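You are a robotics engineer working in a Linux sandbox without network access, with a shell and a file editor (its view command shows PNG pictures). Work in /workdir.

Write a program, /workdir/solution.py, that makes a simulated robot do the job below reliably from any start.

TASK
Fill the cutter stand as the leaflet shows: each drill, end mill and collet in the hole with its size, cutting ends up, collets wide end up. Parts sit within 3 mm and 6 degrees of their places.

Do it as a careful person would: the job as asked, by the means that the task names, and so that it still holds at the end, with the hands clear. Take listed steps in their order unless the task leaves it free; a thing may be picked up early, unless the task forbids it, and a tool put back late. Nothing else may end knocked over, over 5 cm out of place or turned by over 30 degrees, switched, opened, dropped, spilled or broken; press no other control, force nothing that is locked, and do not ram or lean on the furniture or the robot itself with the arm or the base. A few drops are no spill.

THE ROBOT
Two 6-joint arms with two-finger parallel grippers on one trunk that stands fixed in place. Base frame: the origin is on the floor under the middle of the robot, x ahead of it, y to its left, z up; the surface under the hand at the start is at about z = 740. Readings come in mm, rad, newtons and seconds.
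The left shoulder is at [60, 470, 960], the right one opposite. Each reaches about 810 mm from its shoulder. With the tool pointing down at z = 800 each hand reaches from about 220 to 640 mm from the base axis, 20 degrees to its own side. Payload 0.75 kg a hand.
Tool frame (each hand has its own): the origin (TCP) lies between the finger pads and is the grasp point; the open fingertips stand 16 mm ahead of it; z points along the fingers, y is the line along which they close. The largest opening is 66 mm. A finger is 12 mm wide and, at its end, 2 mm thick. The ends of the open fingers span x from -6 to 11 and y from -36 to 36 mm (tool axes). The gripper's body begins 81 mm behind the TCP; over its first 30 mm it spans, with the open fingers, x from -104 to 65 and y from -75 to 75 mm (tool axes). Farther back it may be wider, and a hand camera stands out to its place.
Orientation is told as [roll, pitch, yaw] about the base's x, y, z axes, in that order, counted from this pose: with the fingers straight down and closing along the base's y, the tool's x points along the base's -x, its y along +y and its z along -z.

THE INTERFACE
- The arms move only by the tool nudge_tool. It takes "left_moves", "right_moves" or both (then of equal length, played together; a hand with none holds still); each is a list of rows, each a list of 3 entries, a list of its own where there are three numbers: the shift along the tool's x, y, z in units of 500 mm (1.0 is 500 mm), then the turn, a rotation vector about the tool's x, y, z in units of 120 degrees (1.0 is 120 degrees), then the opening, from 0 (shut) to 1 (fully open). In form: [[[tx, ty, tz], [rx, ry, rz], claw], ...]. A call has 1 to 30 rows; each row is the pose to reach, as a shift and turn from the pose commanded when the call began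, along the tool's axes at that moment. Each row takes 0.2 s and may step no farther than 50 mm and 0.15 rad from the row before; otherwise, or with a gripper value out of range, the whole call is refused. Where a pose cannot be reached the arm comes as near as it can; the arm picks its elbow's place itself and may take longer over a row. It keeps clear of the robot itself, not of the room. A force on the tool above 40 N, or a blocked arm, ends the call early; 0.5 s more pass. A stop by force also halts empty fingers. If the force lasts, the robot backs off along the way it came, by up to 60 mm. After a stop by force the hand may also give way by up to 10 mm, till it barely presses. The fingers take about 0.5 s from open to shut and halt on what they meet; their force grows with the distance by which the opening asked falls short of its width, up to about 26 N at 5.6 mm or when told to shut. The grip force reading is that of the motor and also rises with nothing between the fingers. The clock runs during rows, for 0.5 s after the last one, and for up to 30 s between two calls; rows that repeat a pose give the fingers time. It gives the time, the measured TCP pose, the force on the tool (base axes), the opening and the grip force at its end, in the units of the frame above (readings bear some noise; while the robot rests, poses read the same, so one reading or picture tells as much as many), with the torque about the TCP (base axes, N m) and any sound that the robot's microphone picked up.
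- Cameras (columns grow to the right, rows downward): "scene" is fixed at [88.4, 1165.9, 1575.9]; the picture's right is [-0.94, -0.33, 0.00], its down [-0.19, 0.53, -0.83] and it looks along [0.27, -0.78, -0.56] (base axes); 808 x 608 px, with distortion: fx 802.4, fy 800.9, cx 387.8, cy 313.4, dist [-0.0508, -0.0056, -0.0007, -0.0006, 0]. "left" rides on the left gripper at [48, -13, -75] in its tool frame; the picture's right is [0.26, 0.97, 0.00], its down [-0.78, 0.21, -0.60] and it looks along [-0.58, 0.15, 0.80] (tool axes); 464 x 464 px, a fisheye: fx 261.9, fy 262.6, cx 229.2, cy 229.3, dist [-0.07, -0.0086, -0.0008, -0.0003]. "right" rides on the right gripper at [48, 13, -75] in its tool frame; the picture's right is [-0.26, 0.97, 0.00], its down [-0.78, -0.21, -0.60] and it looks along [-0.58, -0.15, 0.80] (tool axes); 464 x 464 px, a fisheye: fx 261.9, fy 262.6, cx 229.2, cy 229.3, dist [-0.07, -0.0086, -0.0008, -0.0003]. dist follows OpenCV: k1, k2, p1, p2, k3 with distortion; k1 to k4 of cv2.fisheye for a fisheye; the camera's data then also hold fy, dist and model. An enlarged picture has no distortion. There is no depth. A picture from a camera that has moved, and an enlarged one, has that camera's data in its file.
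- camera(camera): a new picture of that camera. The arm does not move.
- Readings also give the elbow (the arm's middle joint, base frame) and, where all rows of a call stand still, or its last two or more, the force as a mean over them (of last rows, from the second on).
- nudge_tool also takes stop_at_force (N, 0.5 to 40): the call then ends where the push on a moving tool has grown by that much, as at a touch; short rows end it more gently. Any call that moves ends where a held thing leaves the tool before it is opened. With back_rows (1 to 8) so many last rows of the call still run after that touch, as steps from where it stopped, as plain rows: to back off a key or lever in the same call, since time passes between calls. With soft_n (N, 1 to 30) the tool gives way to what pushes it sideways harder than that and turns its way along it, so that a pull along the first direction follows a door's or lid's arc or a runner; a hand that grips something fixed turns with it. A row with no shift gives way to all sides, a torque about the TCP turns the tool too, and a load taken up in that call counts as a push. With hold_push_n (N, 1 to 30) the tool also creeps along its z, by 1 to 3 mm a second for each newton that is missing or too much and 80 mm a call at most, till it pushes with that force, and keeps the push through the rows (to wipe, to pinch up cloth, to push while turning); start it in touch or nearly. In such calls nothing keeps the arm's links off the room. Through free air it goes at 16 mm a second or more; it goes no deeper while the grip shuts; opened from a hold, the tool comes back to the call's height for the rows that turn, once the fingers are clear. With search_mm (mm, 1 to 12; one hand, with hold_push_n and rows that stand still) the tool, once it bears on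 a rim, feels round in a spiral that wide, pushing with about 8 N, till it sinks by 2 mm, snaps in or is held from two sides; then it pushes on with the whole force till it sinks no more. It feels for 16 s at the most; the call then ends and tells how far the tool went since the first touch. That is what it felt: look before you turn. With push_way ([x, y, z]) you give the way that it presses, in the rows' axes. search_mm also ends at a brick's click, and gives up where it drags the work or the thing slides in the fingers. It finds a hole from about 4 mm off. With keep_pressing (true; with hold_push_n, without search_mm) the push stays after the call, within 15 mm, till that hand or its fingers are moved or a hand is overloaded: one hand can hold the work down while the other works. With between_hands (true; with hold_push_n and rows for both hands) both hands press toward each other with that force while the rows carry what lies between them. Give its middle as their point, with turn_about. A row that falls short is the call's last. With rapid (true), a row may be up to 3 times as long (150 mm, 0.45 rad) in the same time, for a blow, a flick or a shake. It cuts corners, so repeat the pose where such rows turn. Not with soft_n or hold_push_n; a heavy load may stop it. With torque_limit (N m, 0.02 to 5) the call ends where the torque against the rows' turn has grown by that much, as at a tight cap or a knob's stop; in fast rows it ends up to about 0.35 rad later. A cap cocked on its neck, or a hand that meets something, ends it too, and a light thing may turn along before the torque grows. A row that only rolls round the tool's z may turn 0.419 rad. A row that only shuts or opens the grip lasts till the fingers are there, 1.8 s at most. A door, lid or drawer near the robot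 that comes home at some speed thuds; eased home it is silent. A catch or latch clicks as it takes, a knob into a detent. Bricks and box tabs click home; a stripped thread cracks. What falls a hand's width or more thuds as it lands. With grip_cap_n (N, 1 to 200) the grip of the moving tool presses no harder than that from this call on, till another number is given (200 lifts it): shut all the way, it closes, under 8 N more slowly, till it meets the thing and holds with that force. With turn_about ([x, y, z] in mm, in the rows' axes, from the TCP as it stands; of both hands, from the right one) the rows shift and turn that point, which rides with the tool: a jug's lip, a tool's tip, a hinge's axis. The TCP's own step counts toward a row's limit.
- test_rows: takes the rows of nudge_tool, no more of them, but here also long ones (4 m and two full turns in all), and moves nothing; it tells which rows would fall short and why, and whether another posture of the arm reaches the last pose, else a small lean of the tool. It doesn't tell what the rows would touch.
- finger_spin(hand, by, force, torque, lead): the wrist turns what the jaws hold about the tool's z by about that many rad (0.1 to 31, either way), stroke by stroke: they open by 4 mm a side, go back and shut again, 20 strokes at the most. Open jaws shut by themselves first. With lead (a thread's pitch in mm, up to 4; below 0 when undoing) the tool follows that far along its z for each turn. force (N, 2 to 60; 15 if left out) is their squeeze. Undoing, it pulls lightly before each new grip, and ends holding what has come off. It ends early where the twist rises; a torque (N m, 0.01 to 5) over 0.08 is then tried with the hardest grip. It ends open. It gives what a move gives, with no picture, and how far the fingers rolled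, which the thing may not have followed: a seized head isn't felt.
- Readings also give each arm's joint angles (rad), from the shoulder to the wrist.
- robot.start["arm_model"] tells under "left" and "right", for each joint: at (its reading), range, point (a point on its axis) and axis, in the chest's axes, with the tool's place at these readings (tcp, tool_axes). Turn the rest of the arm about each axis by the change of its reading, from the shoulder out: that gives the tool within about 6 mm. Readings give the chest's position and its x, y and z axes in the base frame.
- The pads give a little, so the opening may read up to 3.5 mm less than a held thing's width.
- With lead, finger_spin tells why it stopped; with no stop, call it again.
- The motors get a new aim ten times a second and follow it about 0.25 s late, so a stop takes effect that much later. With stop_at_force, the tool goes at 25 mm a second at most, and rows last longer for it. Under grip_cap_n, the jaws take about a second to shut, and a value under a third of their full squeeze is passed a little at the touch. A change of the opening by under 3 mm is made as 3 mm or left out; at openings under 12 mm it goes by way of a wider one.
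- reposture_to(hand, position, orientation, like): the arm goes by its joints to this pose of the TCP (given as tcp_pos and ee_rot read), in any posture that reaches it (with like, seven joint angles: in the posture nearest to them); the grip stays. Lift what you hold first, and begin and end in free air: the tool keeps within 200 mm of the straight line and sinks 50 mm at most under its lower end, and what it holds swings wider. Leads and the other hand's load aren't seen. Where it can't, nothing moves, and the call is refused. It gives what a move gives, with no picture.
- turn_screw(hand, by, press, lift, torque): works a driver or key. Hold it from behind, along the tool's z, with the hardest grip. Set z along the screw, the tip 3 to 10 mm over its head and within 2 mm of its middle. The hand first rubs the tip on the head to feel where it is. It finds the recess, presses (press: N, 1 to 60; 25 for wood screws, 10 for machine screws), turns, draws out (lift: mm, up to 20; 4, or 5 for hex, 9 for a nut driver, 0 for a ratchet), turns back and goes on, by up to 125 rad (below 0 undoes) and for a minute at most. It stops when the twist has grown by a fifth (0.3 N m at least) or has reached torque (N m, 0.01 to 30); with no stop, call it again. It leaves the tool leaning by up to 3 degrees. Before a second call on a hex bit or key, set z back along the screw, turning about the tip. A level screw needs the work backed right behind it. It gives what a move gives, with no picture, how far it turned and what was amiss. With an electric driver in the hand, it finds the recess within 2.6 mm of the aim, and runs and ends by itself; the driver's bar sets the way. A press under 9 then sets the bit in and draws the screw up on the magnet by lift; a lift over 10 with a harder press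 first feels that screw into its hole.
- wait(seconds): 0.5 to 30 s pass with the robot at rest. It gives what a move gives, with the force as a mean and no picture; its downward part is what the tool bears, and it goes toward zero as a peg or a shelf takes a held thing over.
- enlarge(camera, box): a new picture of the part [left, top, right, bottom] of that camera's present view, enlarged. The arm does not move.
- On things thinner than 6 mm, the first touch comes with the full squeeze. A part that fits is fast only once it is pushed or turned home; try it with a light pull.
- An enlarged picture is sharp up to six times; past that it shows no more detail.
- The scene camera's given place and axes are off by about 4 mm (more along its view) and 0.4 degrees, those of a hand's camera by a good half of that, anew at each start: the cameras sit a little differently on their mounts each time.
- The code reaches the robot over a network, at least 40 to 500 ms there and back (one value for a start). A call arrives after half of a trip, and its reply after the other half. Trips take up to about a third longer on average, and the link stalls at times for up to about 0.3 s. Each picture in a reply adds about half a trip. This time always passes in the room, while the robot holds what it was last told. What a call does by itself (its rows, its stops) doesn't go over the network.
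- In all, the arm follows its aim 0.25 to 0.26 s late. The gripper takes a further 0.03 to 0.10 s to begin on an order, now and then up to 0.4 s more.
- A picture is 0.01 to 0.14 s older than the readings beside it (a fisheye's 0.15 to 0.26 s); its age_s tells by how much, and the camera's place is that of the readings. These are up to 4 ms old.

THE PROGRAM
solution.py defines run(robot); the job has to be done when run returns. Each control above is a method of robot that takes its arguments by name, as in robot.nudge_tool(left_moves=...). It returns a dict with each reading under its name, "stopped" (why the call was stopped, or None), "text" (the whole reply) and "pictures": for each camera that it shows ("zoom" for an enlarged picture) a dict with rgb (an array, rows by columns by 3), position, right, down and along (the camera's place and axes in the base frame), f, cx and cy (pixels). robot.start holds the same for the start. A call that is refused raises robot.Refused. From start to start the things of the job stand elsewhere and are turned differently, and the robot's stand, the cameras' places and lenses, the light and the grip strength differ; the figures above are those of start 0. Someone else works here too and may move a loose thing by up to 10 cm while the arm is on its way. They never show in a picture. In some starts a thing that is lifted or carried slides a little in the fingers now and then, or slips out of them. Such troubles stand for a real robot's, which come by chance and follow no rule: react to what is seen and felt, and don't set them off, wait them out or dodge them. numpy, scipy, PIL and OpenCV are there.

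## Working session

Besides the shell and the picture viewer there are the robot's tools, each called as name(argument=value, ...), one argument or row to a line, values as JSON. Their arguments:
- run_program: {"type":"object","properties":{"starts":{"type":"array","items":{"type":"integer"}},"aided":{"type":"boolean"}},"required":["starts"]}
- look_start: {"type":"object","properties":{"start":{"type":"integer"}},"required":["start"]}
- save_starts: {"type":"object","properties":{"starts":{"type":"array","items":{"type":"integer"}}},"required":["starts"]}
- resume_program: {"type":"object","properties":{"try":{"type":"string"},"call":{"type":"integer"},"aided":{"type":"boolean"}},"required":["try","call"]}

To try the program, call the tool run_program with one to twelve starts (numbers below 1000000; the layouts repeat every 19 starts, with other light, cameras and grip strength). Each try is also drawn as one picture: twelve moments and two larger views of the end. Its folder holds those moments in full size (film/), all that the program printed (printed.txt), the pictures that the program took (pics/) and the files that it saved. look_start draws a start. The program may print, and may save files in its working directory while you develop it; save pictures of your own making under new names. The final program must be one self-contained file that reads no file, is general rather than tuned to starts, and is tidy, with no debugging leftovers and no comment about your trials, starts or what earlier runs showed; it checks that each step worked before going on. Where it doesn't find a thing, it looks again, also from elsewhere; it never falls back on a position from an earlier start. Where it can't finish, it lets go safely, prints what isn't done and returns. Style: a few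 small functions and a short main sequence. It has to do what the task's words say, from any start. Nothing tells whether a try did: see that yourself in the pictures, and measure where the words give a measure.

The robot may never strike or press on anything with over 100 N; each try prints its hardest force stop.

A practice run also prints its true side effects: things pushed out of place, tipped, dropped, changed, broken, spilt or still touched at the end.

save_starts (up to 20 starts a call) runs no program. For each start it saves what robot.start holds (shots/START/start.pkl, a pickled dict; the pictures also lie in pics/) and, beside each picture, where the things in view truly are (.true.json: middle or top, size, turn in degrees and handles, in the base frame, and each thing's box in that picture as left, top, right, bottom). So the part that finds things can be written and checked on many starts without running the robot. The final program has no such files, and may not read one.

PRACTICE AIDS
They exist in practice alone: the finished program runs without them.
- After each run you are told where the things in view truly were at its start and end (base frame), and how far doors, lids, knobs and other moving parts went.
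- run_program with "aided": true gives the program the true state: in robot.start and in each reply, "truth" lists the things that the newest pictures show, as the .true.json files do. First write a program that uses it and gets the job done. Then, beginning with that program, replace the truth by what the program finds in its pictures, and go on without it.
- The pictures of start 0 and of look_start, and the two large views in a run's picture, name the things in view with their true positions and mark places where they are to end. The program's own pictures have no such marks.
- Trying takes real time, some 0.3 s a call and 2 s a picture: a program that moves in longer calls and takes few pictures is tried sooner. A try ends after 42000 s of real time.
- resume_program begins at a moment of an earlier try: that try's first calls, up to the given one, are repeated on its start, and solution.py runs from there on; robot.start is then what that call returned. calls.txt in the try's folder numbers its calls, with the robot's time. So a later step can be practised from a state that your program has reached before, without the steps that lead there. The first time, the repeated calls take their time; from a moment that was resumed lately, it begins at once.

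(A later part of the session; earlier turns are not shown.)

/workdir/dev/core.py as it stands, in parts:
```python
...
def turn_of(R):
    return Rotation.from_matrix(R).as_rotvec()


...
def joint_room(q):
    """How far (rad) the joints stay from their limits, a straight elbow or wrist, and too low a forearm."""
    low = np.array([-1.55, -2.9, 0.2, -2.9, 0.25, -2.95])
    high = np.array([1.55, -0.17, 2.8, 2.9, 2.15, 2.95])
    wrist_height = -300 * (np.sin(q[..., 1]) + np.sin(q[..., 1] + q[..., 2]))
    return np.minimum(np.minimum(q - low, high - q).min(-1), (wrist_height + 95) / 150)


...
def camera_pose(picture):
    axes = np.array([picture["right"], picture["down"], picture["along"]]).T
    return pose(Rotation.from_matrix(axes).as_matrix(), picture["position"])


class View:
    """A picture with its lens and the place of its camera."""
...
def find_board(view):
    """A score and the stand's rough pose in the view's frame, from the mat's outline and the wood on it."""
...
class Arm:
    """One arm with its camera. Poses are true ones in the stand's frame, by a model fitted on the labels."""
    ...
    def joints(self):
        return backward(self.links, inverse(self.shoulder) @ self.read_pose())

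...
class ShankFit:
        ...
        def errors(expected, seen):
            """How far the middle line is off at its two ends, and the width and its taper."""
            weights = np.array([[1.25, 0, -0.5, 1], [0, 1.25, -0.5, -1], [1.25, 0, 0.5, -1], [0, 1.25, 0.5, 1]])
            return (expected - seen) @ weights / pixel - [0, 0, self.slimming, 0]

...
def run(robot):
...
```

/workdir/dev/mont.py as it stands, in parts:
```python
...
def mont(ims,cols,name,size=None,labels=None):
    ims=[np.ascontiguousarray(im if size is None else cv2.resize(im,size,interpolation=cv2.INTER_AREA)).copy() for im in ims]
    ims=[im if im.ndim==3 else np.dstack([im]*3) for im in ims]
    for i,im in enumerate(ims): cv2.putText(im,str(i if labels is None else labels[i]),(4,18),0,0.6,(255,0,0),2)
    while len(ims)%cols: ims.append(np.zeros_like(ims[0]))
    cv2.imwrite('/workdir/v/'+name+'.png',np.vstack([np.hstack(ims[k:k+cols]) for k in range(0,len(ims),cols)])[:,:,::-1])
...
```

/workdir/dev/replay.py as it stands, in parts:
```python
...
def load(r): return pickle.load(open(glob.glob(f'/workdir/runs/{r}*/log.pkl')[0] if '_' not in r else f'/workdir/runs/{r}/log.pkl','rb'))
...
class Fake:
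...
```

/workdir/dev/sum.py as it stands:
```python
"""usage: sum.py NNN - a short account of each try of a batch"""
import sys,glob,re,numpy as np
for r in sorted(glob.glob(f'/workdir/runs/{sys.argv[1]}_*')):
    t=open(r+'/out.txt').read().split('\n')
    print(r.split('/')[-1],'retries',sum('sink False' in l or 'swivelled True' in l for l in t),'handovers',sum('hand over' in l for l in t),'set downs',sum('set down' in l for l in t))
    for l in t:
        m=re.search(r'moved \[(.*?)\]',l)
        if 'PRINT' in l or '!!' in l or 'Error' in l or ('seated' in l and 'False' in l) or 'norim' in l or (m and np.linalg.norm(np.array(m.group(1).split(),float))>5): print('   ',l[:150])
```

run_program(
  starts=[60,67,68,70,72,73,74,75,76,83,90,46],
  aided=true,
)

```text
start 60: the program ran to its end; ended at 61 s after 22 calls; force stops 0; side effects: none; picture: runs/028_start60/film.png
truly, at the start (base frame, mm): six millimetre collet middle [330.0, -310.0, 771.0], turned -90.0 degrees; eight millimetre collet middle [568.0, -355.0, 771.0], turned -28.0 degrees; ten millimetre collet middle [346.0, -42.0, 771.0], turned 65.0 degrees; twelve millimetre collet middle [594.0, -276.0, 771.0], turned 62.0 degrees; fourteen millimetre collet middle [359.0, -205.0, 771.0], turned 134.0 degrees; sixteen millimetre collet middle [399.0, -352.0, 771.0], turned -59.0 degrees; six millimetre end mill middle [498.0, -193.0, 770.0], turned -90.0 degrees; eight millimetre end mill middle [498.0, -353.0, 772.0], turned -90.0 degrees; ten millimetre end mill middle [498.0, -273.0, 773.0], turned -90.0 degrees; twelve millimetre end mill middle [498.0, -153.0, 774.0], turned -90.0 degrees; fourteen millimetre end mill middle [498.0, -313.0, 776.0], turned -90.0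 degrees; sixteen millimetre end mill middle [498.0, -233.0, 777.0], turned -90.0 degrees; six millimetre jobber drill middle [414.0, 383.0, 770.0], turned -90.0 degrees; seven millimetre jobber drill middle [419.0, 243.0, 771.0], turned -90.0 degrees; eight millimetre jobber drill middle [422.0, 313.0, 772.0], turned -90.0 degrees; nine millimetre jobber drill middle [424.0, 418.0, 772.0], turned -90.0 degrees
truly, at the end (base frame, mm): six millimetre collet middle [330.0, -310.0, 771.0], turned -90.0 degrees; eight millimetre collet middle [568.0, -355.0, 771.0], turned -28.0 degrees; ten millimetre collet middle [346.0, -42.0, 771.0], turned 65.0 degrees; twelve millimetre collet middle [594.0, -276.0, 771.0], turned 62.0 degrees; fourteen millimetre collet middle [359.0, -205.0, 771.0], turned 134.0 degrees; sixteen millimetre collet middle [399.0, -352.0, 771.0], turned -59.0 degrees; six millimetre end mill middle [498.0, -193.0, 770.0], turned -90.0 degrees; eight millimetre end mill middle [498.0, -353.0, 772.0], turned -90.0 degrees; ten millimetre end mill middle [498.0, -273.0, 773.0], turned -90.0 degrees; twelve millimetre end mill middle [498.0, -153.0, 774.0], turned -90.0 degrees; fourteen millimetre end mill middle [498.0, -313.0, 776.0], turned -90.0 degrees; sixteen millimetre end mill middle [498.0, -233.0, 777.0], turned -90.0 degrees; six millimetre jobber drill middle [414.0, 383.0, 770.0], turned -90.0 degrees; seven millimetre jobber drill middle [419.0, 243.0, 771.0], turned -90.0 degrees; eight millimetre jobber drill middle [422.0, 313.0, 772.0], turned -90.0 degrees; nine millimetre jobber drill middle [424.0, 418.0, 772.0], turned -90.0 degrees
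Giving up: the left arm cannot take that way
Not in the stand: 9 mm drill, 8 mm drill, 7 mm drill, 6 mm drill, 12 mm drill, 11 mm drill, 10 mm drill, 16 mm end mill, 14 mm end mill, 12 mm end mill, 10 mm end mill, 8 mm end mill, 6 mm end mill, 6 mm collet, 8 mm collet, 10 mm collet, 12 mm collet, 14 mm collet, 16 mm collet

start 67: the program ran to its end; ended at 1834 s after 738 calls; force stops 0; side effects: none; picture: runs/028_start67/film.png
truly, at the start (base frame, mm): six millimetre collet middle [405.0, -353.0, 771.0], turned 82.0 degrees; eight millimetre collet middle [445.0, -245.0, 771.0], turned -90.0 degrees; ten millimetre collet middle [402.0, -96.0, 771.0], turned -157.0 degrees; twelve millimetre collet middle [352.0, -285.0, 771.0], turned -156.0 degrees; fourteen millimetre collet middle [383.0, -46.0, 771.0], turned -104.0 degrees; sixteen millimetre collet middle [631.0, -263.0, 771.0], turned 158.0 degrees; six millimetre end mill middle [548.0, -193.0, 770.0], turned -90.0 degrees; eight millimetre end mill middle [548.0, -353.0, 772.0], turned -90.0 degrees; ten millimetre end mill middle [548.0, -273.0, 773.0], turned -90.0 degrees; twelve millimetre end mill middle [548.0, -153.0, 774.0], turned -90.0 degrees; fourteen millimetre end mill middle [548.0, -313.0, 776.0], turned -90.0 degrees; sixteen millimetre end mill middle [548.0, -233.0, 777.0], turned -90.0 degrees; six millimetre jobber drill middle [464.0, 383.0, 770.0], turned -90.0 degrees; seven millimetre jobber drill middle [469.0, 243.0, 771.0], turned -90.0 degrees; eight millimetre jobber drill middle [472.0, 313.0, 772.0], turned -90.0 degrees; nine millimetre jobber drill middle [474.0, 418.0, 772.0], turned -90.0 degrees
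truly, at the end (base frame, mm): six millimetre collet middle [468.0, 134.0, 779.0], turned 143.0 degrees; eight millimetre collet middle [468.0, 93.0, 779.0], turned -30.0 degrees; ten millimetre collet middle [468.0, 50.0, 779.0], turned -67.0 degrees; twelve millimetre collet middle [468.0, 8.0, 779.0], turned -127.0 degrees; fourteen millimetre collet middle [468.0, -33.0, 779.0], turned -94.0 degrees; sixteen millimetre collet middle [468.0, -76.0, 779.0], turned -172.0 degrees; six millimetre end mill middle [518.0, 134.0, 798.0], turned -15.0 degrees; eight millimetre end mill middle [518.0, 92.0, 801.0], turned -5.0 degrees; ten millimetre end mill middle [518.0, 50.0, 806.0], turned -8.0 degrees; twelve millimetre end mill middle [518.0, 8.0, 811.0], turned -31.0 degrees; fourteen millimetre end mill middle [518.0, -34.0, 813.0], turned -3.0 degrees; sixteen millimetre end mill middle [518.0, -76.0, 816.0], turned 121.0 degrees; six millimetre jobber drill middle [568.0, 140.0, 820.0], turned -90.0 degrees; seven millimetre jobber drill middle [568.0, 103.0, 828.0], turned -96.0 degrees; eight millimetre jobber drill middle [568.0, 66.0, 832.0], turned -93.0 degrees; nine millimetre jobber drill middle [568.0, 29.0, 836.0], turned -101.0 degrees
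Trouble: the 8 mm drill is not where it was
All parts stand in their holes.

start 68: the program ran to its end; ended at 21 s after 7 calls; force stops 0; side effects: none; picture: runs/028_start68/film.png
truly, at the start (base frame, mm): six millimetre collet middle [336.0, -311.0, 771.0], turned 88.0 degrees; eight millimetre collet middle [593.0, -246.0, 771.0], turned 177.0 degrees; ten millimetre collet middle [399.0, -83.0, 771.0], turned -76.0 degrees; twelve millimetre collet middle [395.0, -260.0, 771.0], turned -90.0 degrees; fourteen millimetre collet middle [588.0, -179.0, 771.0], turned 108.0 degrees; sixteen millimetre collet middle [330.0, -195.0, 771.0], turned -90.0 degrees; six millimetre end mill middle [498.0, -143.0, 770.0], turned -90.0 degrees; eight millimetre end mill middle [498.0, -303.0, 772.0], turned -90.0 degrees; ten millimetre end mill middle [498.0, -223.0, 773.0], turned -90.0 degrees; twelve millimetre end mill middle [498.0, -103.0, 774.0], turned -90.0 degrees; fourteen millimetre end mill middle [498.0, -263.0, 776.0], turned -90.0 degrees; sixteen millimetre end mill middle [498.0, -183.0, 777.0], turned -90.0 degrees; six millimetre jobber drill middle [414.0, 433.0, 770.0], turned -90.0 degrees; seven millimetre jobber drill middle [419.0, 293.0, 771.0], turned -90.0 degrees; eight millimetre jobber drill middle [422.0, 363.0, 772.0], turned -90.0 degrees; nine millimetre jobber drill middle [424.0, 468.0, 772.0], turned -90.0 degrees
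truly, at the end (base frame, mm): six millimetre collet middle [336.0, -311.0, 771.0], turned 88.0 degrees; eight millimetre collet middle [593.0, -246.0, 771.0], turned 177.0 degrees; ten millimetre collet middle [399.0, -83.0, 771.0], turned -76.0 degrees; twelve millimetre collet middle [395.0, -260.0, 771.0], turned -90.0 degrees; fourteen millimetre collet middle [588.0, -179.0, 771.0], turned 108.0 degrees; sixteen millimetre collet middle [330.0, -195.0, 771.0], turned -90.0 degrees; six millimetre end mill middle [498.0, -143.0, 770.0], turned -90.0 degrees; eight millimetre end mill middle [498.0, -303.0, 772.0], turned -90.0 degrees; ten millimetre end mill middle [498.0, -223.0, 773.0], turned -90.0 degrees; twelve millimetre end mill middle [498.0, -103.0, 774.0], turned -90.0 degrees; fourteen millimetre end mill middle [498.0, -263.0, 776.0], turned -90.0 degrees; sixteen millimetre end mill middle [498.0, -183.0, 777.0], turned -90.0 degrees; six millimetre jobber drill middle [414.0, 433.0, 770.0], turned -90.0 degrees; seven millimetre jobber drill middle [419.0, 293.0, 771.0], turned -90.0 degrees; eight millimetre jobber drill middle [422.0, 363.0, 772.0], turned -90.0 degrees; nine millimetre jobber drill middle [424.0, 468.0, 772.0], turned -90.0 degrees
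Giving up: the board is not to be seen
Not in the stand: 9 mm drill, 8 mm drill, 7 mm drill, 6 mm drill, 12 mm drill, 11 mm drill, 10 mm drill, 16 mm end mill, 14 mm end mill, 12 mm end mill, 10 mm end mill, 8 mm end mill, 6 mm end mill, 6 mm collet, 8 mm collet, 10 mm collet, 12 mm collet, 14 mm collet, 16 mm collet

start 70: the program ran to its end; ended at 146 s after 55 calls; force stops 0; side effects: none; picture: runs/028_start70/film.png
truly, at the start (base frame, mm): six millimetre collet middle [330.0, -210.0, 771.0], turned -90.0 degrees; eight millimetre collet middle [424.0, -158.0, 771.0], turned -90.0 degrees; ten millimetre collet middle [367.0, -138.0, 771.0], turned 48.0 degrees; twelve millimetre collet middle [427.0, -219.0, 771.0], turned -95.0 degrees; fourteen millimetre collet middle [426.0, -63.0, 771.0], turned 75.0 degrees; sixteen millimetre collet middle [326.0, -259.0, 771.0], turned -61.0 degrees; six millimetre end mill middle [498.0, -93.0, 770.0], turned -90.0 degrees; eight millimetre end mill middle [498.0, -253.0, 772.0], turned -90.0 degrees; ten millimetre end mill middle [498.0, -173.0, 773.0], turned -90.0 degrees; twelve millimetre end mill middle [498.0, -53.0, 774.0], turned -90.0 degrees; fourteen millimetre end mill middle [498.0, -213.0, 776.0], turned -90.0 degrees; sixteen millimetre end mill middle [498.0, -133.0, 777.0], turned -90.0 degrees; six millimetre jobber drill middle [414.0, 483.0, 770.0], turned -90.0 degrees; seven millimetre jobber drill middle [419.0, 343.0, 771.0], turned -90.0 degrees; eight millimetre jobber drill middle [422.0, 413.0, 772.0], turned -90.0 degrees; nine millimetre jobber drill middle [424.0, 518.0, 772.0], turned -90.0 degrees
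truly, at the end (base frame, mm): six millimetre collet middle [330.0, -210.0, 771.0], turned -90.0 degrees; eight millimetre collet middle [424.0, -158.0, 771.0], turned -90.0 degrees; ten millimetre collet middle [367.0, -138.0, 771.0], turned 48.0 degrees; twelve millimetre collet middle [427.0, -219.0, 771.0], turned -95.0 degrees; fourteen millimetre collet middle [426.0, -63.0, 771.0], turned 75.0 degrees; sixteen millimetre collet middle [326.0, -259.0, 771.0], turned -61.0 degrees; six millimetre end mill middle [498.0, -93.0, 770.0], turned -90.0 degrees; eight millimetre end mill middle [498.0, -253.0, 772.0], turned -90.0 degrees; ten millimetre end mill middle [498.0, -173.0, 773.0], turned -90.0 degrees; twelve millimetre end mill middle [498.0, -53.0, 774.0], turned -90.0 degrees; fourteen millimetre end mill middle [498.0, -213.0, 776.0], turned -90.0 degrees; sixteen millimetre end mill middle [498.0, -133.0, 777.0], turned -90.0 degrees; six millimetre jobber drill middle [414.0, 483.0, 770.0], turned -90.0 degrees; seven millimetre jobber drill middle [419.0, 343.0, 771.0], turned -90.0 degrees; eight millimetre jobber drill middle [422.0, 413.0, 772.0], turned -90.0 degrees; nine millimetre jobber drill middle [424.0, 518.0, 772.0], turned -90.0 degrees
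Giving up: the right arm cannot take that way
Not in the stand: 9 mm drill, 8 mm drill, 7 mm drill, 6 mm drill, 12 mm drill, 11 mm drill, 10 mm drill, 16 mm end mill, 14 mm end mill, 12 mm end mill, 10 mm end mill, 8 mm end mill, 6 mm end mill, 6 mm collet, 8 mm collet, 10 mm collet, 12 mm collet, 14 mm collet, 16 mm collet

start 72: the program ran to its end; ended at 1549 s after 672 calls; force stops 0; side effects: none; picture: runs/028_start72/film.png
truly, at the start (base frame, mm): six millimetre collet middle [300.0, -251.0, 771.0], turned 35.0 degrees; eight millimetre collet middle [362.0, -261.0, 771.0], turned 17.0 degrees; ten millimetre collet middle [432.0, -144.0, 771.0], turned -44.0 degrees; twelve millimetre collet middle [403.0, -311.0, 771.0], turned -173.0 degrees; fourteen millimetre collet middle [356.0, -4.0, 771.0], turned -17.0 degrees; sixteen millimetre collet middle [302.0, -189.0, 771.0], turned -23.0 degrees; six millimetre end mill middle [498.0, -143.0, 770.0], turned -90.0 degrees; eight millimetre end mill middle [498.0, -303.0, 772.0], turned -90.0 degrees; ten millimetre end mill middle [498.0, -223.0, 773.0], turned -90.0 degrees; twelve millimetre end mill middle [498.0, -103.0, 774.0], turned -90.0 degrees; fourteen millimetre end mill middle [498.0, -263.0, 776.0], turned -90.0 degrees; sixteen millimetre end mill middle [498.0, -183.0, 777.0], turned -90.0 degrees; six millimetre jobber drill middle [414.0, 433.0, 770.0], turned -90.0 degrees; seven millimetre jobber drill middle [419.0, 293.0, 771.0], turned -90.0 degrees; eight millimetre jobber drill middle [422.0, 363.0, 772.0], turned -90.0 degrees; nine millimetre jobber drill middle [424.0, 468.0, 772.0], turned -90.0 degrees
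truly, at the end (base frame, mm): six millimetre collet middle [417.0, 185.0, 779.0], turned 95.0 degrees; eight millimetre collet middle [417.0, 143.0, 779.0], turned 86.0 degrees; ten millimetre collet middle [417.0, 101.0, 779.0], turned -29.0 degrees; twelve millimetre collet middle [417.0, 59.0, 779.0], turned -134.0 degrees; fourteen millimetre collet middle [417.0, 17.0, 779.0], turned 13.0 degrees; sixteen millimetre collet middle [417.0, -25.0, 779.0], turned -13.0 degrees; six millimetre end mill middle [467.0, 185.0, 798.0], turned 162.0 degrees; eight millimetre end mill middle [467.0, 143.0, 801.0], turned -5.0 degrees; ten millimetre end mill middle [467.0, 101.0, 806.0], turned 138.0 degrees; twelve millimetre end mill middle [467.0, 59.0, 811.0], turned -10.0 degrees; fourteen millimetre end mill middle [467.0, 17.0, 813.0], turned -116.0 degrees; sixteen millimetre end mill middle [467.0, -25.0, 816.0], turned 104.0 degrees; six millimetre jobber drill middle [517.0, 191.0, 820.0], turned -91.0 degrees; seven millimetre jobber drill middle [517.0, 154.0, 828.0], turned -96.0 degrees; eight millimetre jobber drill middle [517.0, 117.0, 832.0], turned -104.0 degrees; nine millimetre jobber drill middle [517.0, 80.0, 836.0], turned -91.0 degrees
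All parts stand in their holes.

start 73: the program ran to its end; ended at 1594 s after 706 calls; force stops 0; side effects: none; picture: runs/028_start73/film.png
truly, at the start (base frame, mm): six millimetre collet middle [417.0, -273.0, 771.0], turned 106.0 degrees; eight millimetre collet middle [459.0, -360.0, 771.0], turned -69.0 degrees; ten millimetre collet middle [380.0, -180.0, 771.0], turned -90.0 degrees; twelve millimetre collet middle [361.0, -136.0, 771.0], turned -76.0 degrees; fourteen millimetre collet middle [385.0, -42.0, 771.0], turned -133.0 degrees; sixteen millimetre collet middle [473.0, -281.0, 771.0], turned -176.0 degrees; six millimetre end mill middle [548.0, -193.0, 770.0], turned -90.0 degrees; eight millimetre end mill middle [548.0, -353.0, 772.0], turned -90.0 degrees; ten millimetre end mill middle [548.0, -273.0, 773.0], turned -90.0 degrees; twelve millimetre end mill middle [548.0, -153.0, 774.0], turned -90.0 degrees; fourteen millimetre end mill middle [548.0, -313.0, 776.0], turned -90.0 degrees; sixteen millimetre end mill middle [548.0, -233.0, 777.0], turned -90.0 degrees; six millimetre jobber drill middle [464.0, 383.0, 770.0], turned -90.0 degrees; seven millimetre jobber drill middle [469.0, 243.0, 771.0], turned -90.0 degrees; eight millimetre jobber drill middle [472.0, 313.0, 772.0], turned -90.0 degrees; nine millimetre jobber drill middle [474.0, 418.0, 772.0], turned -90.0 degrees
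truly, at the end (base frame, mm): six millimetre collet middle [468.0, 135.0, 779.0], turned -165.0 degrees; eight millimetre collet middle [467.0, 93.0, 779.0], turned 11.0 degrees; ten millimetre collet middle [468.0, 51.0, 779.0], turned -20.0 degrees; twelve millimetre collet middle [467.0, 9.0, 779.0], turned -32.0 degrees; fourteen millimetre collet middle [467.0, -34.0, 779.0], turned -123.0 degrees; sixteen millimetre collet middle [467.0, -75.0, 779.0], turned -137.0 degrees; six millimetre end mill middle [518.0, 135.0, 798.0], turned -29.0 degrees; eight millimetre end mill middle [518.0, 93.0, 801.0], turned -10.0 degrees; ten millimetre end mill middle [518.0, 51.0, 806.0], turned 3.0 degrees; twelve millimetre end mill middle [517.0, 9.0, 811.0], turned -25.0 degrees; fourteen millimetre end mill middle [517.0, -33.0, 813.0], turned -5.0 degrees; sixteen millimetre end mill middle [518.0, -75.0, 816.0], turned -17.0 degrees; six millimetre jobber drill middle [568.0, 140.0, 820.0], turned -91.0 degrees; seven millimetre jobber drill middle [568.0, 104.0, 828.0], turned -96.0 degrees; eight millimetre jobber drill middle [567.0, 67.0, 832.0], turned -103.0 degrees; nine millimetre jobber drill middle [568.0, 30.0, 836.0], turned -100.0 degrees
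Trouble: the 8 mm collet is not where it was
All parts stand in their holes.

start 74: the program ran to its end; ended at 1523 s after 668 calls; force stops 0; side effects: none; picture: runs/028_start74/film.png
truly, at the start (base frame, mm): six millimetre collet middle [330.0, -360.0, 771.0], turned -90.0 degrees; eight millimetre collet middle [377.0, -404.0, 771.0], turned -103.0 degrees; ten millimetre collet middle [348.0, -159.0, 771.0], turned 85.0 degrees; twelve millimetre collet middle [300.0, -300.0, 771.0], turned 136.0 degrees; fourteen millimetre collet middle [585.0, -262.0, 771.0], turned 45.0 degrees; sixteen millimetre collet middle [302.0, -221.0, 771.0], turned -108.0 degrees; six millimetre end mill middle [498.0, -243.0, 770.0], turned -90.0 degrees; eight millimetre end mill middle [498.0, -403.0, 772.0], turned -90.0 degrees; ten millimetre end mill middle [498.0, -323.0, 773.0], turned -90.0 degrees; twelve millimetre end mill middle [498.0, -203.0, 774.0], turned -90.0 degrees; fourteen millimetre end mill middle [498.0, -363.0, 776.0], turned -90.0 degrees; sixteen millimetre end mill middle [498.0, -283.0, 777.0], turned -90.0 degrees; six millimetre jobber drill middle [414.0, 333.0, 770.0], turned -90.0 degrees; seven millimetre jobber drill middle [419.0, 193.0, 771.0], turned -90.0 degrees; eight millimetre jobber drill middle [422.0, 263.0, 772.0], turned -90.0 degrees; nine millimetre jobber drill middle [424.0, 368.0, 772.0], turned -90.0 degrees
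truly, at the end (base frame, mm): six millimetre collet middle [417.0, 85.0, 779.0], turned -20.0 degrees; eight millimetre collet middle [417.0, 43.0, 779.0], turned -53.0 degrees; ten millimetre collet middle [417.0, 1.0, 779.0], turned 95.0 degrees; twelve millimetre collet middle [417.0, -41.0, 779.0], turned 176.0 degrees; fourteen millimetre collet middle [417.0, -83.0, 779.0], turned -163.0 degrees; sixteen millimetre collet middle [417.0, -125.0, 779.0], turned -98.0 degrees; six millimetre end mill middle [467.0, 85.0, 798.0], turned -175.0 degrees; eight millimetre end mill middle [467.0, 43.0, 801.0], turned -12.0 degrees; ten millimetre end mill middle [467.0, 1.0, 806.0], turned -13.0 degrees; twelve millimetre end mill middle [467.0, -41.0, 811.0], turned -27.0 degrees; fourteen millimetre end mill middle [467.0, -83.0, 813.0], turned -105.0 degrees; sixteen millimetre end mill middle [467.0, -125.0, 816.0], turned -107.0 degrees; six millimetre jobber drill middle [517.0, 91.0, 820.0], turned -92.0 degrees; seven millimetre jobber drill middle [517.0, 54.0, 828.0], turned -100.0 degrees; eight millimetre jobber drill middle [517.0, 17.0, 832.0], turned -106.0 degrees; nine millimetre jobber drill middle [517.0, -20.0, 836.0], turned -111.0 degrees
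Trouble: the 14 mm collet is not where it was
All parts stand in their holes.

start 75: the program ran to its end; ended at 169 s after 65 calls; force stops 0; side effects: none; picture: runs/028_start75/film.png
truly, at the start (base frame, mm): six millimetre collet middle [380.0, -260.0, 771.0], turned -90.0 degrees; eight millimetre collet middle [637.0, -228.0, 771.0], turned 142.0 degrees; ten millimetre collet middle [390.0, 10.0, 771.0], turned -165.0 degrees; twelve millimetre collet middle [473.0, -257.0, 771.0], turned -176.0 degrees; fourteen millimetre collet middle [472.0, -129.0, 771.0], turned -80.0 degrees; sixteen millimetre collet middle [380.0, -195.0, 771.0], turned -90.0 degrees; six millimetre end mill middle [548.0, -143.0, 770.0], turned -90.0 degrees; eight millimetre end mill middle [548.0, -303.0, 772.0], turned -90.0 degrees; ten millimetre end mill middle [548.0, -223.0, 773.0], turned -90.0 degrees; twelve millimetre end mill middle [548.0, -103.0, 774.0], turned -90.0 degrees; fourteen millimetre end mill middle [548.0, -263.0, 776.0], turned -90.0 degrees; sixteen millimetre end mill middle [548.0, -183.0, 777.0], turned -90.0 degrees; six millimetre jobber drill middle [465.0, 433.0, 770.0], turned -90.0 degrees; seven millimetre jobber drill middle [469.0, 293.0, 771.0], turned -90.0 degrees; eight millimetre jobber drill middle [472.0, 363.0, 772.0], turned -90.0 degrees; nine millimetre jobber drill middle [474.0, 468.0, 772.0], turned -90.0 degrees
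truly, at the end (base frame, mm): six millimetre collet middle [380.0, -260.0, 771.0], turned -90.0 degrees; eight millimetre collet middle [637.0, -228.0, 771.0], turned 142.0 degrees; ten millimetre collet middle [390.0, 10.0, 771.0], turned -165.0 degrees; twelve millimetre collet middle [473.0, -257.0, 771.0], turned -176.0 degrees; fourteen millimetre collet middle [472.0, -129.0, 771.0], turned -80.0 degrees; sixteen millimetre collet middle [380.0, -195.0, 771.0], turned -90.0 degrees; six millimetre end mill middle [548.0, -143.0, 770.0], turned -90.0 degrees; eight millimetre end mill middle [548.0, -303.0, 772.0], turned -90.0 degrees; ten millimetre end mill middle [548.0, -223.0, 773.0], turned -90.0 degrees; twelve millimetre end mill middle [548.0, -103.0, 774.0], turned -90.0 degrees; fourteen millimetre end mill middle [548.0, -263.0, 776.0], turned -90.0 degrees; sixteen millimetre end mill middle [548.0, -183.0, 777.0], turned -90.0 degrees; six millimetre jobber drill middle [465.0, 433.0, 770.0], turned -90.0 degrees; seven millimetre jobber drill middle [469.0, 293.0, 771.0], turned -90.0 degrees; eight millimetre jobber drill middle [472.0, 363.0, 772.0], turned -90.0 degrees; nine millimetre jobber drill middle [474.0, 468.0, 772.0], turned -90.0 degrees
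Giving up: the right arm cannot take that way
Not in the stand: 9 mm drill, 8 mm drill, 7 mm drill, 6 mm drill, 12 mm drill, 11 mm drill, 10 mm drill, 16 mm end mill, 14 mm end mill, 12 mm end mill, 10 mm end mill, 8 mm end mill, 6 mm end mill, 6 mm collet, 8 mm collet, 10 mm collet, 12 mm collet, 14 mm collet, 16 mm collet

start 76: the program ran to its end; ended at 1629 s after 691 calls; force stops 0; side effects: none; picture: runs/028_start76/film.png
truly, at the start (base frame, mm): six millimetre collet middle [366.0, -21.0, 771.0], turned -143.0 degrees; eight millimetre collet middle [634.0, -175.0, 771.0], turned -105.0 degrees; ten millimetre collet middle [380.0, -80.0, 771.0], turned -90.0 degrees; twelve millimetre collet middle [388.0, -257.0, 771.0], turned -177.0 degrees; fourteen millimetre collet middle [487.0, -93.0, 771.0], turned 131.0 degrees; sixteen millimetre collet middle [380.0, -145.0, 771.0], turned -90.0 degrees; six millimetre end mill middle [548.0, -93.0, 770.0], turned -90.0 degrees; eight millimetre end mill middle [548.0, -253.0, 772.0], turned -90.0 degrees; ten millimetre end mill middle [548.0, -173.0, 773.0], turned -90.0 degrees; twelve millimetre end mill middle [548.0, -53.0, 774.0], turned -90.0 degrees; fourteen millimetre end mill middle [548.0, -213.0, 776.0], turned -90.0 degrees; sixteen millimetre end mill middle [548.0, -133.0, 777.0], turned -90.0 degrees; six millimetre jobber drill middle [464.0, 483.0, 770.0], turned -90.0 degrees; seven millimetre jobber drill middle [469.0, 343.0, 771.0], turned -90.0 degrees; eight millimetre jobber drill middle [472.0, 413.0, 772.0], turned -90.0 degrees; nine millimetre jobber drill middle [474.0, 518.0, 772.0], turned -90.0 degrees
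truly, at the end (base frame, mm): six millimetre collet middle [467.0, 235.0, 779.0], turned -124.0 degrees; eight millimetre collet middle [467.0, 193.0, 779.0], turned -85.0 degrees; ten millimetre collet middle [467.0, 151.0, 779.0], turned -55.0 degrees; twelve millimetre collet middle [467.0, 109.0, 779.0], turned -137.0 degrees; fourteen millimetre collet middle [467.0, 67.0, 779.0], turned 140.0 degrees; sixteen millimetre collet middle [467.0, 25.0, 779.0], turned -20.0 degrees; six millimetre end mill middle [517.0, 235.0, 798.0], turned -12.0 degrees; eight millimetre end mill middle [517.0, 193.0, 801.0], turned 178.0 degrees; ten millimetre end mill middle [517.0, 151.0, 806.0], turned -26.0 degrees; twelve millimetre end mill middle [517.0, 109.0, 811.0], turned -50.0 degrees; fourteen millimetre end mill middle [517.0, 67.0, 813.0], turned 133.0 degrees; sixteen millimetre end mill middle [517.0, 25.0, 816.0], turned -64.0 degrees; seven millimetre jobber drill middle [567.0, 204.0, 828.0], turned -91.0 degrees; eight millimetre jobber drill middle [567.0, 167.0, 832.0], turned -95.0 degrees; nine millimetre jobber drill middle [567.0, 130.0, 836.0], turned -91.0 degrees; ten millimetre jobber drill middle [567.0, 93.0, 840.0], turned -96.0 degrees
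Trouble: the left arm stopped: stopped in row 11 (left hand): the held thing left the tool; the commanded pose is now the measured one
All parts stand in their holes.

start 83: the program ran to its end; ended at 1589 s after 690 calls; force stops 0; side effects: none; picture: runs/028_start83/film.png
truly, at the start (base frame, mm): six millimetre collet middle [420.0, -353.0, 771.0], turned -171.0 degrees; eight millimetre collet middle [445.0, -245.0, 771.0], turned -90.0 degrees; ten millimetre collet middle [474.0, -192.0, 771.0], turned -127.0 degrees; twelve millimetre collet middle [445.0, -310.0, 771.0], turned -90.0 degrees; fourteen millimetre collet middle [384.0, -89.0, 771.0], turned -21.0 degrees; sixteen millimetre collet middle [371.0, -356.0, 771.0], turned -165.0 degrees; six millimetre end mill middle [548.0, -193.0, 770.0], turned -90.0 degrees; eight millimetre end mill middle [548.0, -353.0, 772.0], turned -90.0 degrees; ten millimetre end mill middle [548.0, -273.0, 773.0], turned -90.0 degrees; twelve millimetre end mill middle [548.0, -153.0, 774.0], turned -90.0 degrees; fourteen millimetre end mill middle [548.0, -313.0, 776.0], turned -90.0 degrees; sixteen millimetre end mill middle [548.0, -233.0, 777.0], turned -90.0 degrees; six millimetre jobber drill middle [464.0, 383.0, 770.0], turned -90.0 degrees; seven millimetre jobber drill middle [469.0, 243.0, 771.0], turned -90.0 degrees; eight millimetre jobber drill middle [472.0, 313.0, 772.0], turned -90.0 degrees; nine millimetre jobber drill middle [474.0, 418.0, 772.0], turned -90.0 degrees
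truly, at the end (base frame, mm): six millimetre collet middle [468.0, 135.0, 779.0], turned -144.0 degrees; eight millimetre collet middle [467.0, 93.0, 779.0], turned -75.0 degrees; ten millimetre collet middle [467.0, 51.0, 779.0], turned -117.0 degrees; twelve millimetre collet middle [467.0, 9.0, 779.0], turned -50.0 degrees; fourteen millimetre collet middle [467.0, -33.0, 779.0], turned -136.0 degrees; sixteen millimetre collet middle [467.0, -75.0, 779.0], turned -124.0 degrees; six millimetre end mill middle [517.0, 135.0, 798.0], turned 3.0 degrees; eight millimetre end mill middle [517.0, 93.0, 801.0], turned -5.0 degrees; ten millimetre end mill middle [517.0, 51.0, 806.0], turned 126.0 degrees; twelve millimetre end mill middle [517.0, 9.0, 811.0], turned 95.0 degrees; fourteen millimetre end mill middle [517.0, -33.0, 813.0], turned -35.0 degrees; sixteen millimetre end mill middle [517.0, -75.0, 816.0], turned -11.0 degrees; six millimetre jobber drill middle [567.0, 141.0, 820.0], turned -92.0 degrees; seven millimetre jobber drill middle [567.0, 104.0, 828.0], turned -95.0 degrees; eight millimetre jobber drill middle [567.0, 67.0, 832.0], turned -99.0 degrees; nine millimetre jobber drill middle [567.0, 30.0, 836.0], turned -100.0 degrees
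Trouble: the 14 mm collet is not where it was
All parts stand in their holes.

start 90: the program ran to its end; ended at 1543 s after 689 calls; force stops 0; side effects: none; picture: runs/028_start90/film.png
truly, at the start (base frame, mm): six millimetre collet middle [430.0, -210.0, 771.0], turned -90.0 degrees; eight millimetre collet middle [495.0, -145.0, 771.0], turned -90.0 degrees; ten millimetre collet middle [437.0, 6.0, 771.0], turned -150.0 degrees; twelve millimetre collet middle [432.0, -258.0, 771.0], turned -54.0 degrees; fourteen millimetre collet middle [495.0, -80.0, 771.0], turned -90.0 degrees; sixteen millimetre collet middle [430.0, -145.0, 771.0], turned -90.0 degrees; six millimetre end mill middle [598.0, -93.0, 770.0], turned -90.0 degrees; eight millimetre end mill middle [598.0, -253.0, 772.0], turned -90.0 degrees; ten millimetre end mill middle [598.0, -173.0, 773.0], turned -90.0 degrees; twelve millimetre end mill middle [598.0, -53.0, 774.0], turned -90.0 degrees; fourteen millimetre end mill middle [598.0, -213.0, 776.0], turned -90.0 degrees; sixteen millimetre end mill middle [598.0, -133.0, 777.0], turned -90.0 degrees; six millimetre jobber drill middle [514.0, 483.0, 770.0], turned -90.0 degrees; seven millimetre jobber drill middle [519.0, 343.0, 771.0], turned -90.0 degrees; eight millimetre jobber drill middle [522.0, 413.0, 772.0], turned -90.0 degrees; nine millimetre jobber drill middle [524.0, 518.0, 772.0], turned -90.0 degrees
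truly, at the end (base frame, mm): six millimetre collet middle [517.0, 235.0, 779.0], turned -20.0 degrees; eight millimetre collet middle [517.0, 193.0, 779.0], turned -70.0 degrees; ten millimetre collet middle [517.0, 151.0, 779.0], turned -130.0 degrees; twelve millimetre collet middle [517.0, 109.0, 779.0], turned -24.0 degrees; fourteen millimetre collet middle [517.0, 67.0, 779.0], turned -35.0 degrees; sixteen millimetre collet middle [517.0, 26.0, 779.0], turned -80.0 degrees; six millimetre end mill middle [567.0, 235.0, 798.0], turned 2.0 degrees; eight millimetre end mill middle [567.0, 193.0, 801.0], turned 5.0 degrees; ten millimetre end mill middle [567.0, 151.0, 806.0], turned -13.0 degrees; twelve millimetre end mill middle [567.0, 109.0, 811.0], turned -62.0 degrees; fourteen millimetre end mill middle [567.0, 67.0, 813.0], turned -40.0 degrees; sixteen millimetre end mill middle [567.0, 25.0, 816.0], turned -117.0 degrees; six millimetre jobber drill middle [617.0, 241.0, 820.0], turned -86.0 degrees; seven millimetre jobber drill middle [617.0, 204.0, 828.0], turned -90.0 degrees; eight millimetre jobber drill middle [617.0, 167.0, 832.0], turned -90.0 degrees; nine millimetre jobber drill middle [617.0, 130.0, 836.0], turned -90.0 degrees
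Trouble: there is no room to take the 6 mm end mill
All parts stand in their holes.

start 46: the program ran to its end; ended at 52 s after 18 calls; force stops 0; side effects: none; picture: runs/028_start46/film.png
truly, at the start (base frame, mm): six millimetre collet middle [567.0, -324.0, 771.0], turned -64.0 degrees; eight millimetre collet middle [358.0, -334.0, 771.0], turned 31.0 degrees; ten millimetre collet middle [332.0, -180.0, 771.0], turned -173.0 degrees; twelve millimetre collet middle [572.0, -398.0, 771.0], turned -39.0 degrees; fourteen millimetre collet middle [570.0, -137.0, 771.0], turned -168.0 degrees; sixteen millimetre collet middle [302.0, -297.0, 771.0], turned -78.0 degrees; six millimetre end mill middle [498.0, -243.0, 770.0], turned -90.0 degrees; eight millimetre end mill middle [498.0, -403.0, 772.0], turned -90.0 degrees; ten millimetre end mill middle [498.0, -323.0, 773.0], turned -90.0 degrees; twelve millimetre end mill middle [498.0, -203.0, 774.0], turned -90.0 degrees; fourteen millimetre end mill middle [498.0, -363.0, 776.0], turned -90.0 degrees; sixteen millimetre end mill middle [498.0, -283.0, 777.0], turned -90.0 degrees; six millimetre jobber drill middle [414.0, 333.0, 770.0], turned -90.0 degrees; seven millimetre jobber drill middle [419.0, 193.0, 771.0], turned -90.0 degrees; eight millimetre jobber drill middle [422.0, 263.0, 772.0], turned -90.0 degrees; nine millimetre jobber drill middle [424.0, 368.0, 772.0], turned -90.0 degrees
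truly, at the end (base frame, mm): six millimetre collet middle [567.0, -324.0, 771.0], turned -64.0 degrees; eight millimetre collet middle [358.0, -334.0, 771.0], turned 31.0 degrees; ten millimetre collet middle [332.0, -180.0, 771.0], turned -173.0 degrees; twelve millimetre collet middle [572.0, -398.0, 771.0], turned -39.0 degrees; fourteen millimetre collet middle [570.0, -137.0, 771.0], turned -168.0 degrees; sixteen millimetre collet middle [302.0, -297.0, 771.0], turned -78.0 degrees; six millimetre end mill middle [498.0, -243.0, 770.0], turned -90.0 degrees; eight millimetre end mill middle [498.0, -403.0, 772.0], turned -90.0 degrees; ten millimetre end mill middle [498.0, -323.0, 773.0], turned -90.0 degrees; twelve millimetre end mill middle [498.0, -203.0, 774.0], turned -90.0 degrees; fourteen millimetre end mill middle [498.0, -363.0, 776.0], turned -90.0 degrees; sixteen millimetre end mill middle [498.0, -283.0, 777.0], turned -90.0 degrees; six millimetre jobber drill middle [414.0, 333.0, 770.0], turned -90.0 degrees; seven millimetre jobber drill middle [419.0, 193.0, 771.0], turned -90.0 degrees; eight millimetre jobber drill middle [422.0, 263.0, 772.0], turned -90.0 degrees; nine millimetre jobber drill middle [424.0, 368.0, 772.0], turned -90.0 degrees
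Giving up: the left arm cannot take that way
Not in the stand: 9 mm drill, 8 mm drill, 7 mm drill, 6 mm drill, 12 mm drill, 11 mm drill, 10 mm drill, 16 mm end mill, 14 mm end mill, 12 mm end mill, 10 mm end mill, 8 mm end mill, 6 mm end mill, 6 mm collet, 8 mm collet, 10 mm collet, 12 mm collet, 14 mm collet, 16 mm collet
```

```bash
cd /workdir; python3 dev/sum.py 028; cat > dev/t56.py <<'E'
from replay import *
import traceback
for r in ('028_start60','028_start70','028_start75','028_start46'):
    L=load(r); robot=Fake(L,10**6)
    f=core.Arm.follow
    def g(self,path,in_air=True):
        try: f(self,path,in_air)
        except Trouble:
            P=np.array(path); k=joint_room(P).argmin(); print(r,robot.i,self.side,'start',self.joints(),'worst',k,len(P),P[k],joint_room(P[k]),'end',P[-1],'errors',self.errors[:12],len(self.sightings)); raise
    core.Arm.follow=g
    try: core.run(robot)
    except End: pass
    core.Arm.follow=f
E
python3 dev/t56.py | grep -v '^Not in'
```

```text
028_start46 retries 0 handovers 0 set downs 0
    [17] PRINT Giving up: the left arm cannot take that way
    [18] PRINT Not in the stand: 9 mm drill, 8 mm drill, 7 mm drill, 6 mm drill, 12 mm drill, 11 mm drill, 10 mm drill, 16 mm end mill, 14 mm end mill, 12
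028_start60 retries 0 handovers 0 set downs 0
    [21] PRINT Giving up: the left arm cannot take that way
    [22] PRINT Not in the stand: 9 mm drill, 8 mm drill, 7 mm drill, 6 mm drill, 12 mm drill, 11 mm drill, 10 mm drill, 16 mm end mill, 14 mm end mill, 12
028_start67 retries 6 handovers 6 set downs 2
    [155] PRINT Trouble: the 8 mm drill is not where it was
    [738] PRINT All parts stand in their holes.
028_start68 retries 0 handovers 0 set downs 0
    [5] PRINT Giving up: the board is not to be seen
    [7] PRINT Not in the stand: 9 mm drill, 8 mm drill, 7 mm drill, 6 mm drill, 12 mm drill, 11 mm drill, 10 mm drill, 16 mm end mill, 14 mm end mill, 12 
028_start70 retries 0 handovers 0 set downs 0
    [54] PRINT Giving up: the right arm cannot take that way
    [55] PRINT Not in the stand: 9 mm drill, 8 mm drill, 7 mm drill, 6 mm drill, 12 mm drill, 11 mm drill, 10 mm drill, 16 mm end mill, 14 mm end mill, 12
028_start72 retries 0 handovers 5 set downs 2
    [672] PRINT All parts stand in their holes.
028_start73 retries 2 handovers 6 set downs 2
    [572] PRINT Trouble: the 8 mm collet is not where it was
    [706] PRINT All parts stand in their holes.
028_start74 retries 2 handovers 5 set downs 1
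    [602] PRINT Trouble: the 14 mm collet is not where it was
    [668] PRINT All parts stand in their holes.
028_start75 retries 0 handovers 0 set downs 0
    [64] PRINT Giving up: the right arm cannot take that way
    [65] PRINT Not in the stand: 9 mm drill, 8 mm drill, 7 mm drill, 6 mm drill, 12 mm drill, 11 mm drill, 10 mm drill, 16 mm end mill, 14 mm end mill, 12
028_start76 retries 1 handovers 6 set downs 2
    [214]   !! stopped in row 11 (left hand): the held thing left the tool; the commanded pose is now the measured one
    [214] PRINT Trouble: the left arm stopped: stopped in row 11 (left hand): the held thing left the tool; the commanded pose is now the measured one
    [691] PRINT All parts stand in their holes.
028_start83 retries 0 handovers 6 set downs 2
    [636] PRINT Trouble: the 14 mm collet is not where it was
    [690] PRINT All parts stand in their holes.
028_start90 retries 0 handovers 6 set downs 3
    [472] PRINT Trouble: there is no room to take the 6 mm end mill
    [689] PRINT All parts stand in their holes.
028_start60 21 left start [-0.77 -0.98  1.5  -0.63  0.47  0.44] worst 30 31 [-0.84 -0.35  0.01 -0.    1.91 -2.02] -0.19114686404508313 end [-0.84 -0.35  0.01 -0.    1.91 -2.02] errors [-17.89  11.52  -2.2   -0.     0.    -0.     0.     0.    -0.01   0.01   0.02  -0.05] 5
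Giving up: the left arm cannot take that way
028_start70 54 right start [ 1.08 -1.    1.31 -0.23  0.62 -0.14] worst 27 28 [ 0.76 -0.23  0.    0.34  1.68  2.05] -0.19798477921815244 end [ 0.76 -0.23  0.    0.34  1.68  2.05] errors [-17.44  -7.23  -0.05   0.     0.    -0.01   0.     0.    -0.    -0.02  -0.03  -0.  ] 5
Giving up: the right arm cannot take that way
028_start75 64 right start [ 1.09 -0.78  1.15 -0.67  0.94  0.84] worst 17 18 [ 0.89 -0.33 -0.    0.04  1.61 -0.45] -0.2039641679674325 end [ 0.89 -0.33 -0.    0.04  1.61 -0.45] errors [-21.74  -0.59  -1.74  -0.    -0.    -0.    -0.    -0.     0.01  -0.06  -0.05  -0.03] 8
Giving up: the right arm cannot take that way
028_start46 17 left start [-0.84 -0.87  1.31 -0.51  0.53  0.21] worst 18 19 [-0.84 -0.36  0.   -0.01  1.93  0.9 ] -0.1994090548237289 end [-0.84 -0.36  0.   -0.01  1.93  0.9 ] errors [-21.56  -0.75  -2.27  -0.    -0.     0.02   0.    -0.     0.     0.01  -0.01  -0.  ] 4
Giving up: the left arm cannot take that way
```

```bash
cd /workdir; cat > dev/t57.py <<'E'
from replay import *
import os
ims=[];lab=[]
for r in sorted(glob.glob('/workdir/runs/028_*')):
    L=load(os.path.basename(r)); p=next(c[2]['pictures']['scene'] for c in L['calls'] if 'scene' in c[2].get('pictures',{}))
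    s,T=find_board(View(p,camera_pose(p))); S=[t for t in L['start']['truth'] if t['name']=='twelve millimetre end mill'][0]['centre']
    print(r[-2:],'%.2f'%s,T[:2,3]-np.array(S[:2])-[-39,183],np.degrees(turn_of(T[:3,:3])[2]).round(1))
    if r[-2:] in('68','72'): ims.append(p['rgb']); lab.append(r[-2:])
mont(ims,2,'a',(808,608),lab)
E
python3 dev/t57.py
```

```text
46 0.77 [-6.5 12.5] 1.5
60 0.71 [-16.5  12.5] 0.0
67 0.87 [13.5  2.5] -1.5
68 0.33 [-6.5  2.5] 1.5
70 0.75 [  3.5 -17.5] -1.5
72 0.74 [18.5  2.5] 1.5
73 0.91 [-11.5  -2.5] 1.5
74 0.68 [ 13.5 -12.5] -1.5
75 0.65 [ -1.5 -12.5] -1.5
76 0.76 [-1.5 12.5] 0.0
83 0.52 [-6.5  2.5] -1.5
90 0.82 [-1.5 12.5] 1.5
```

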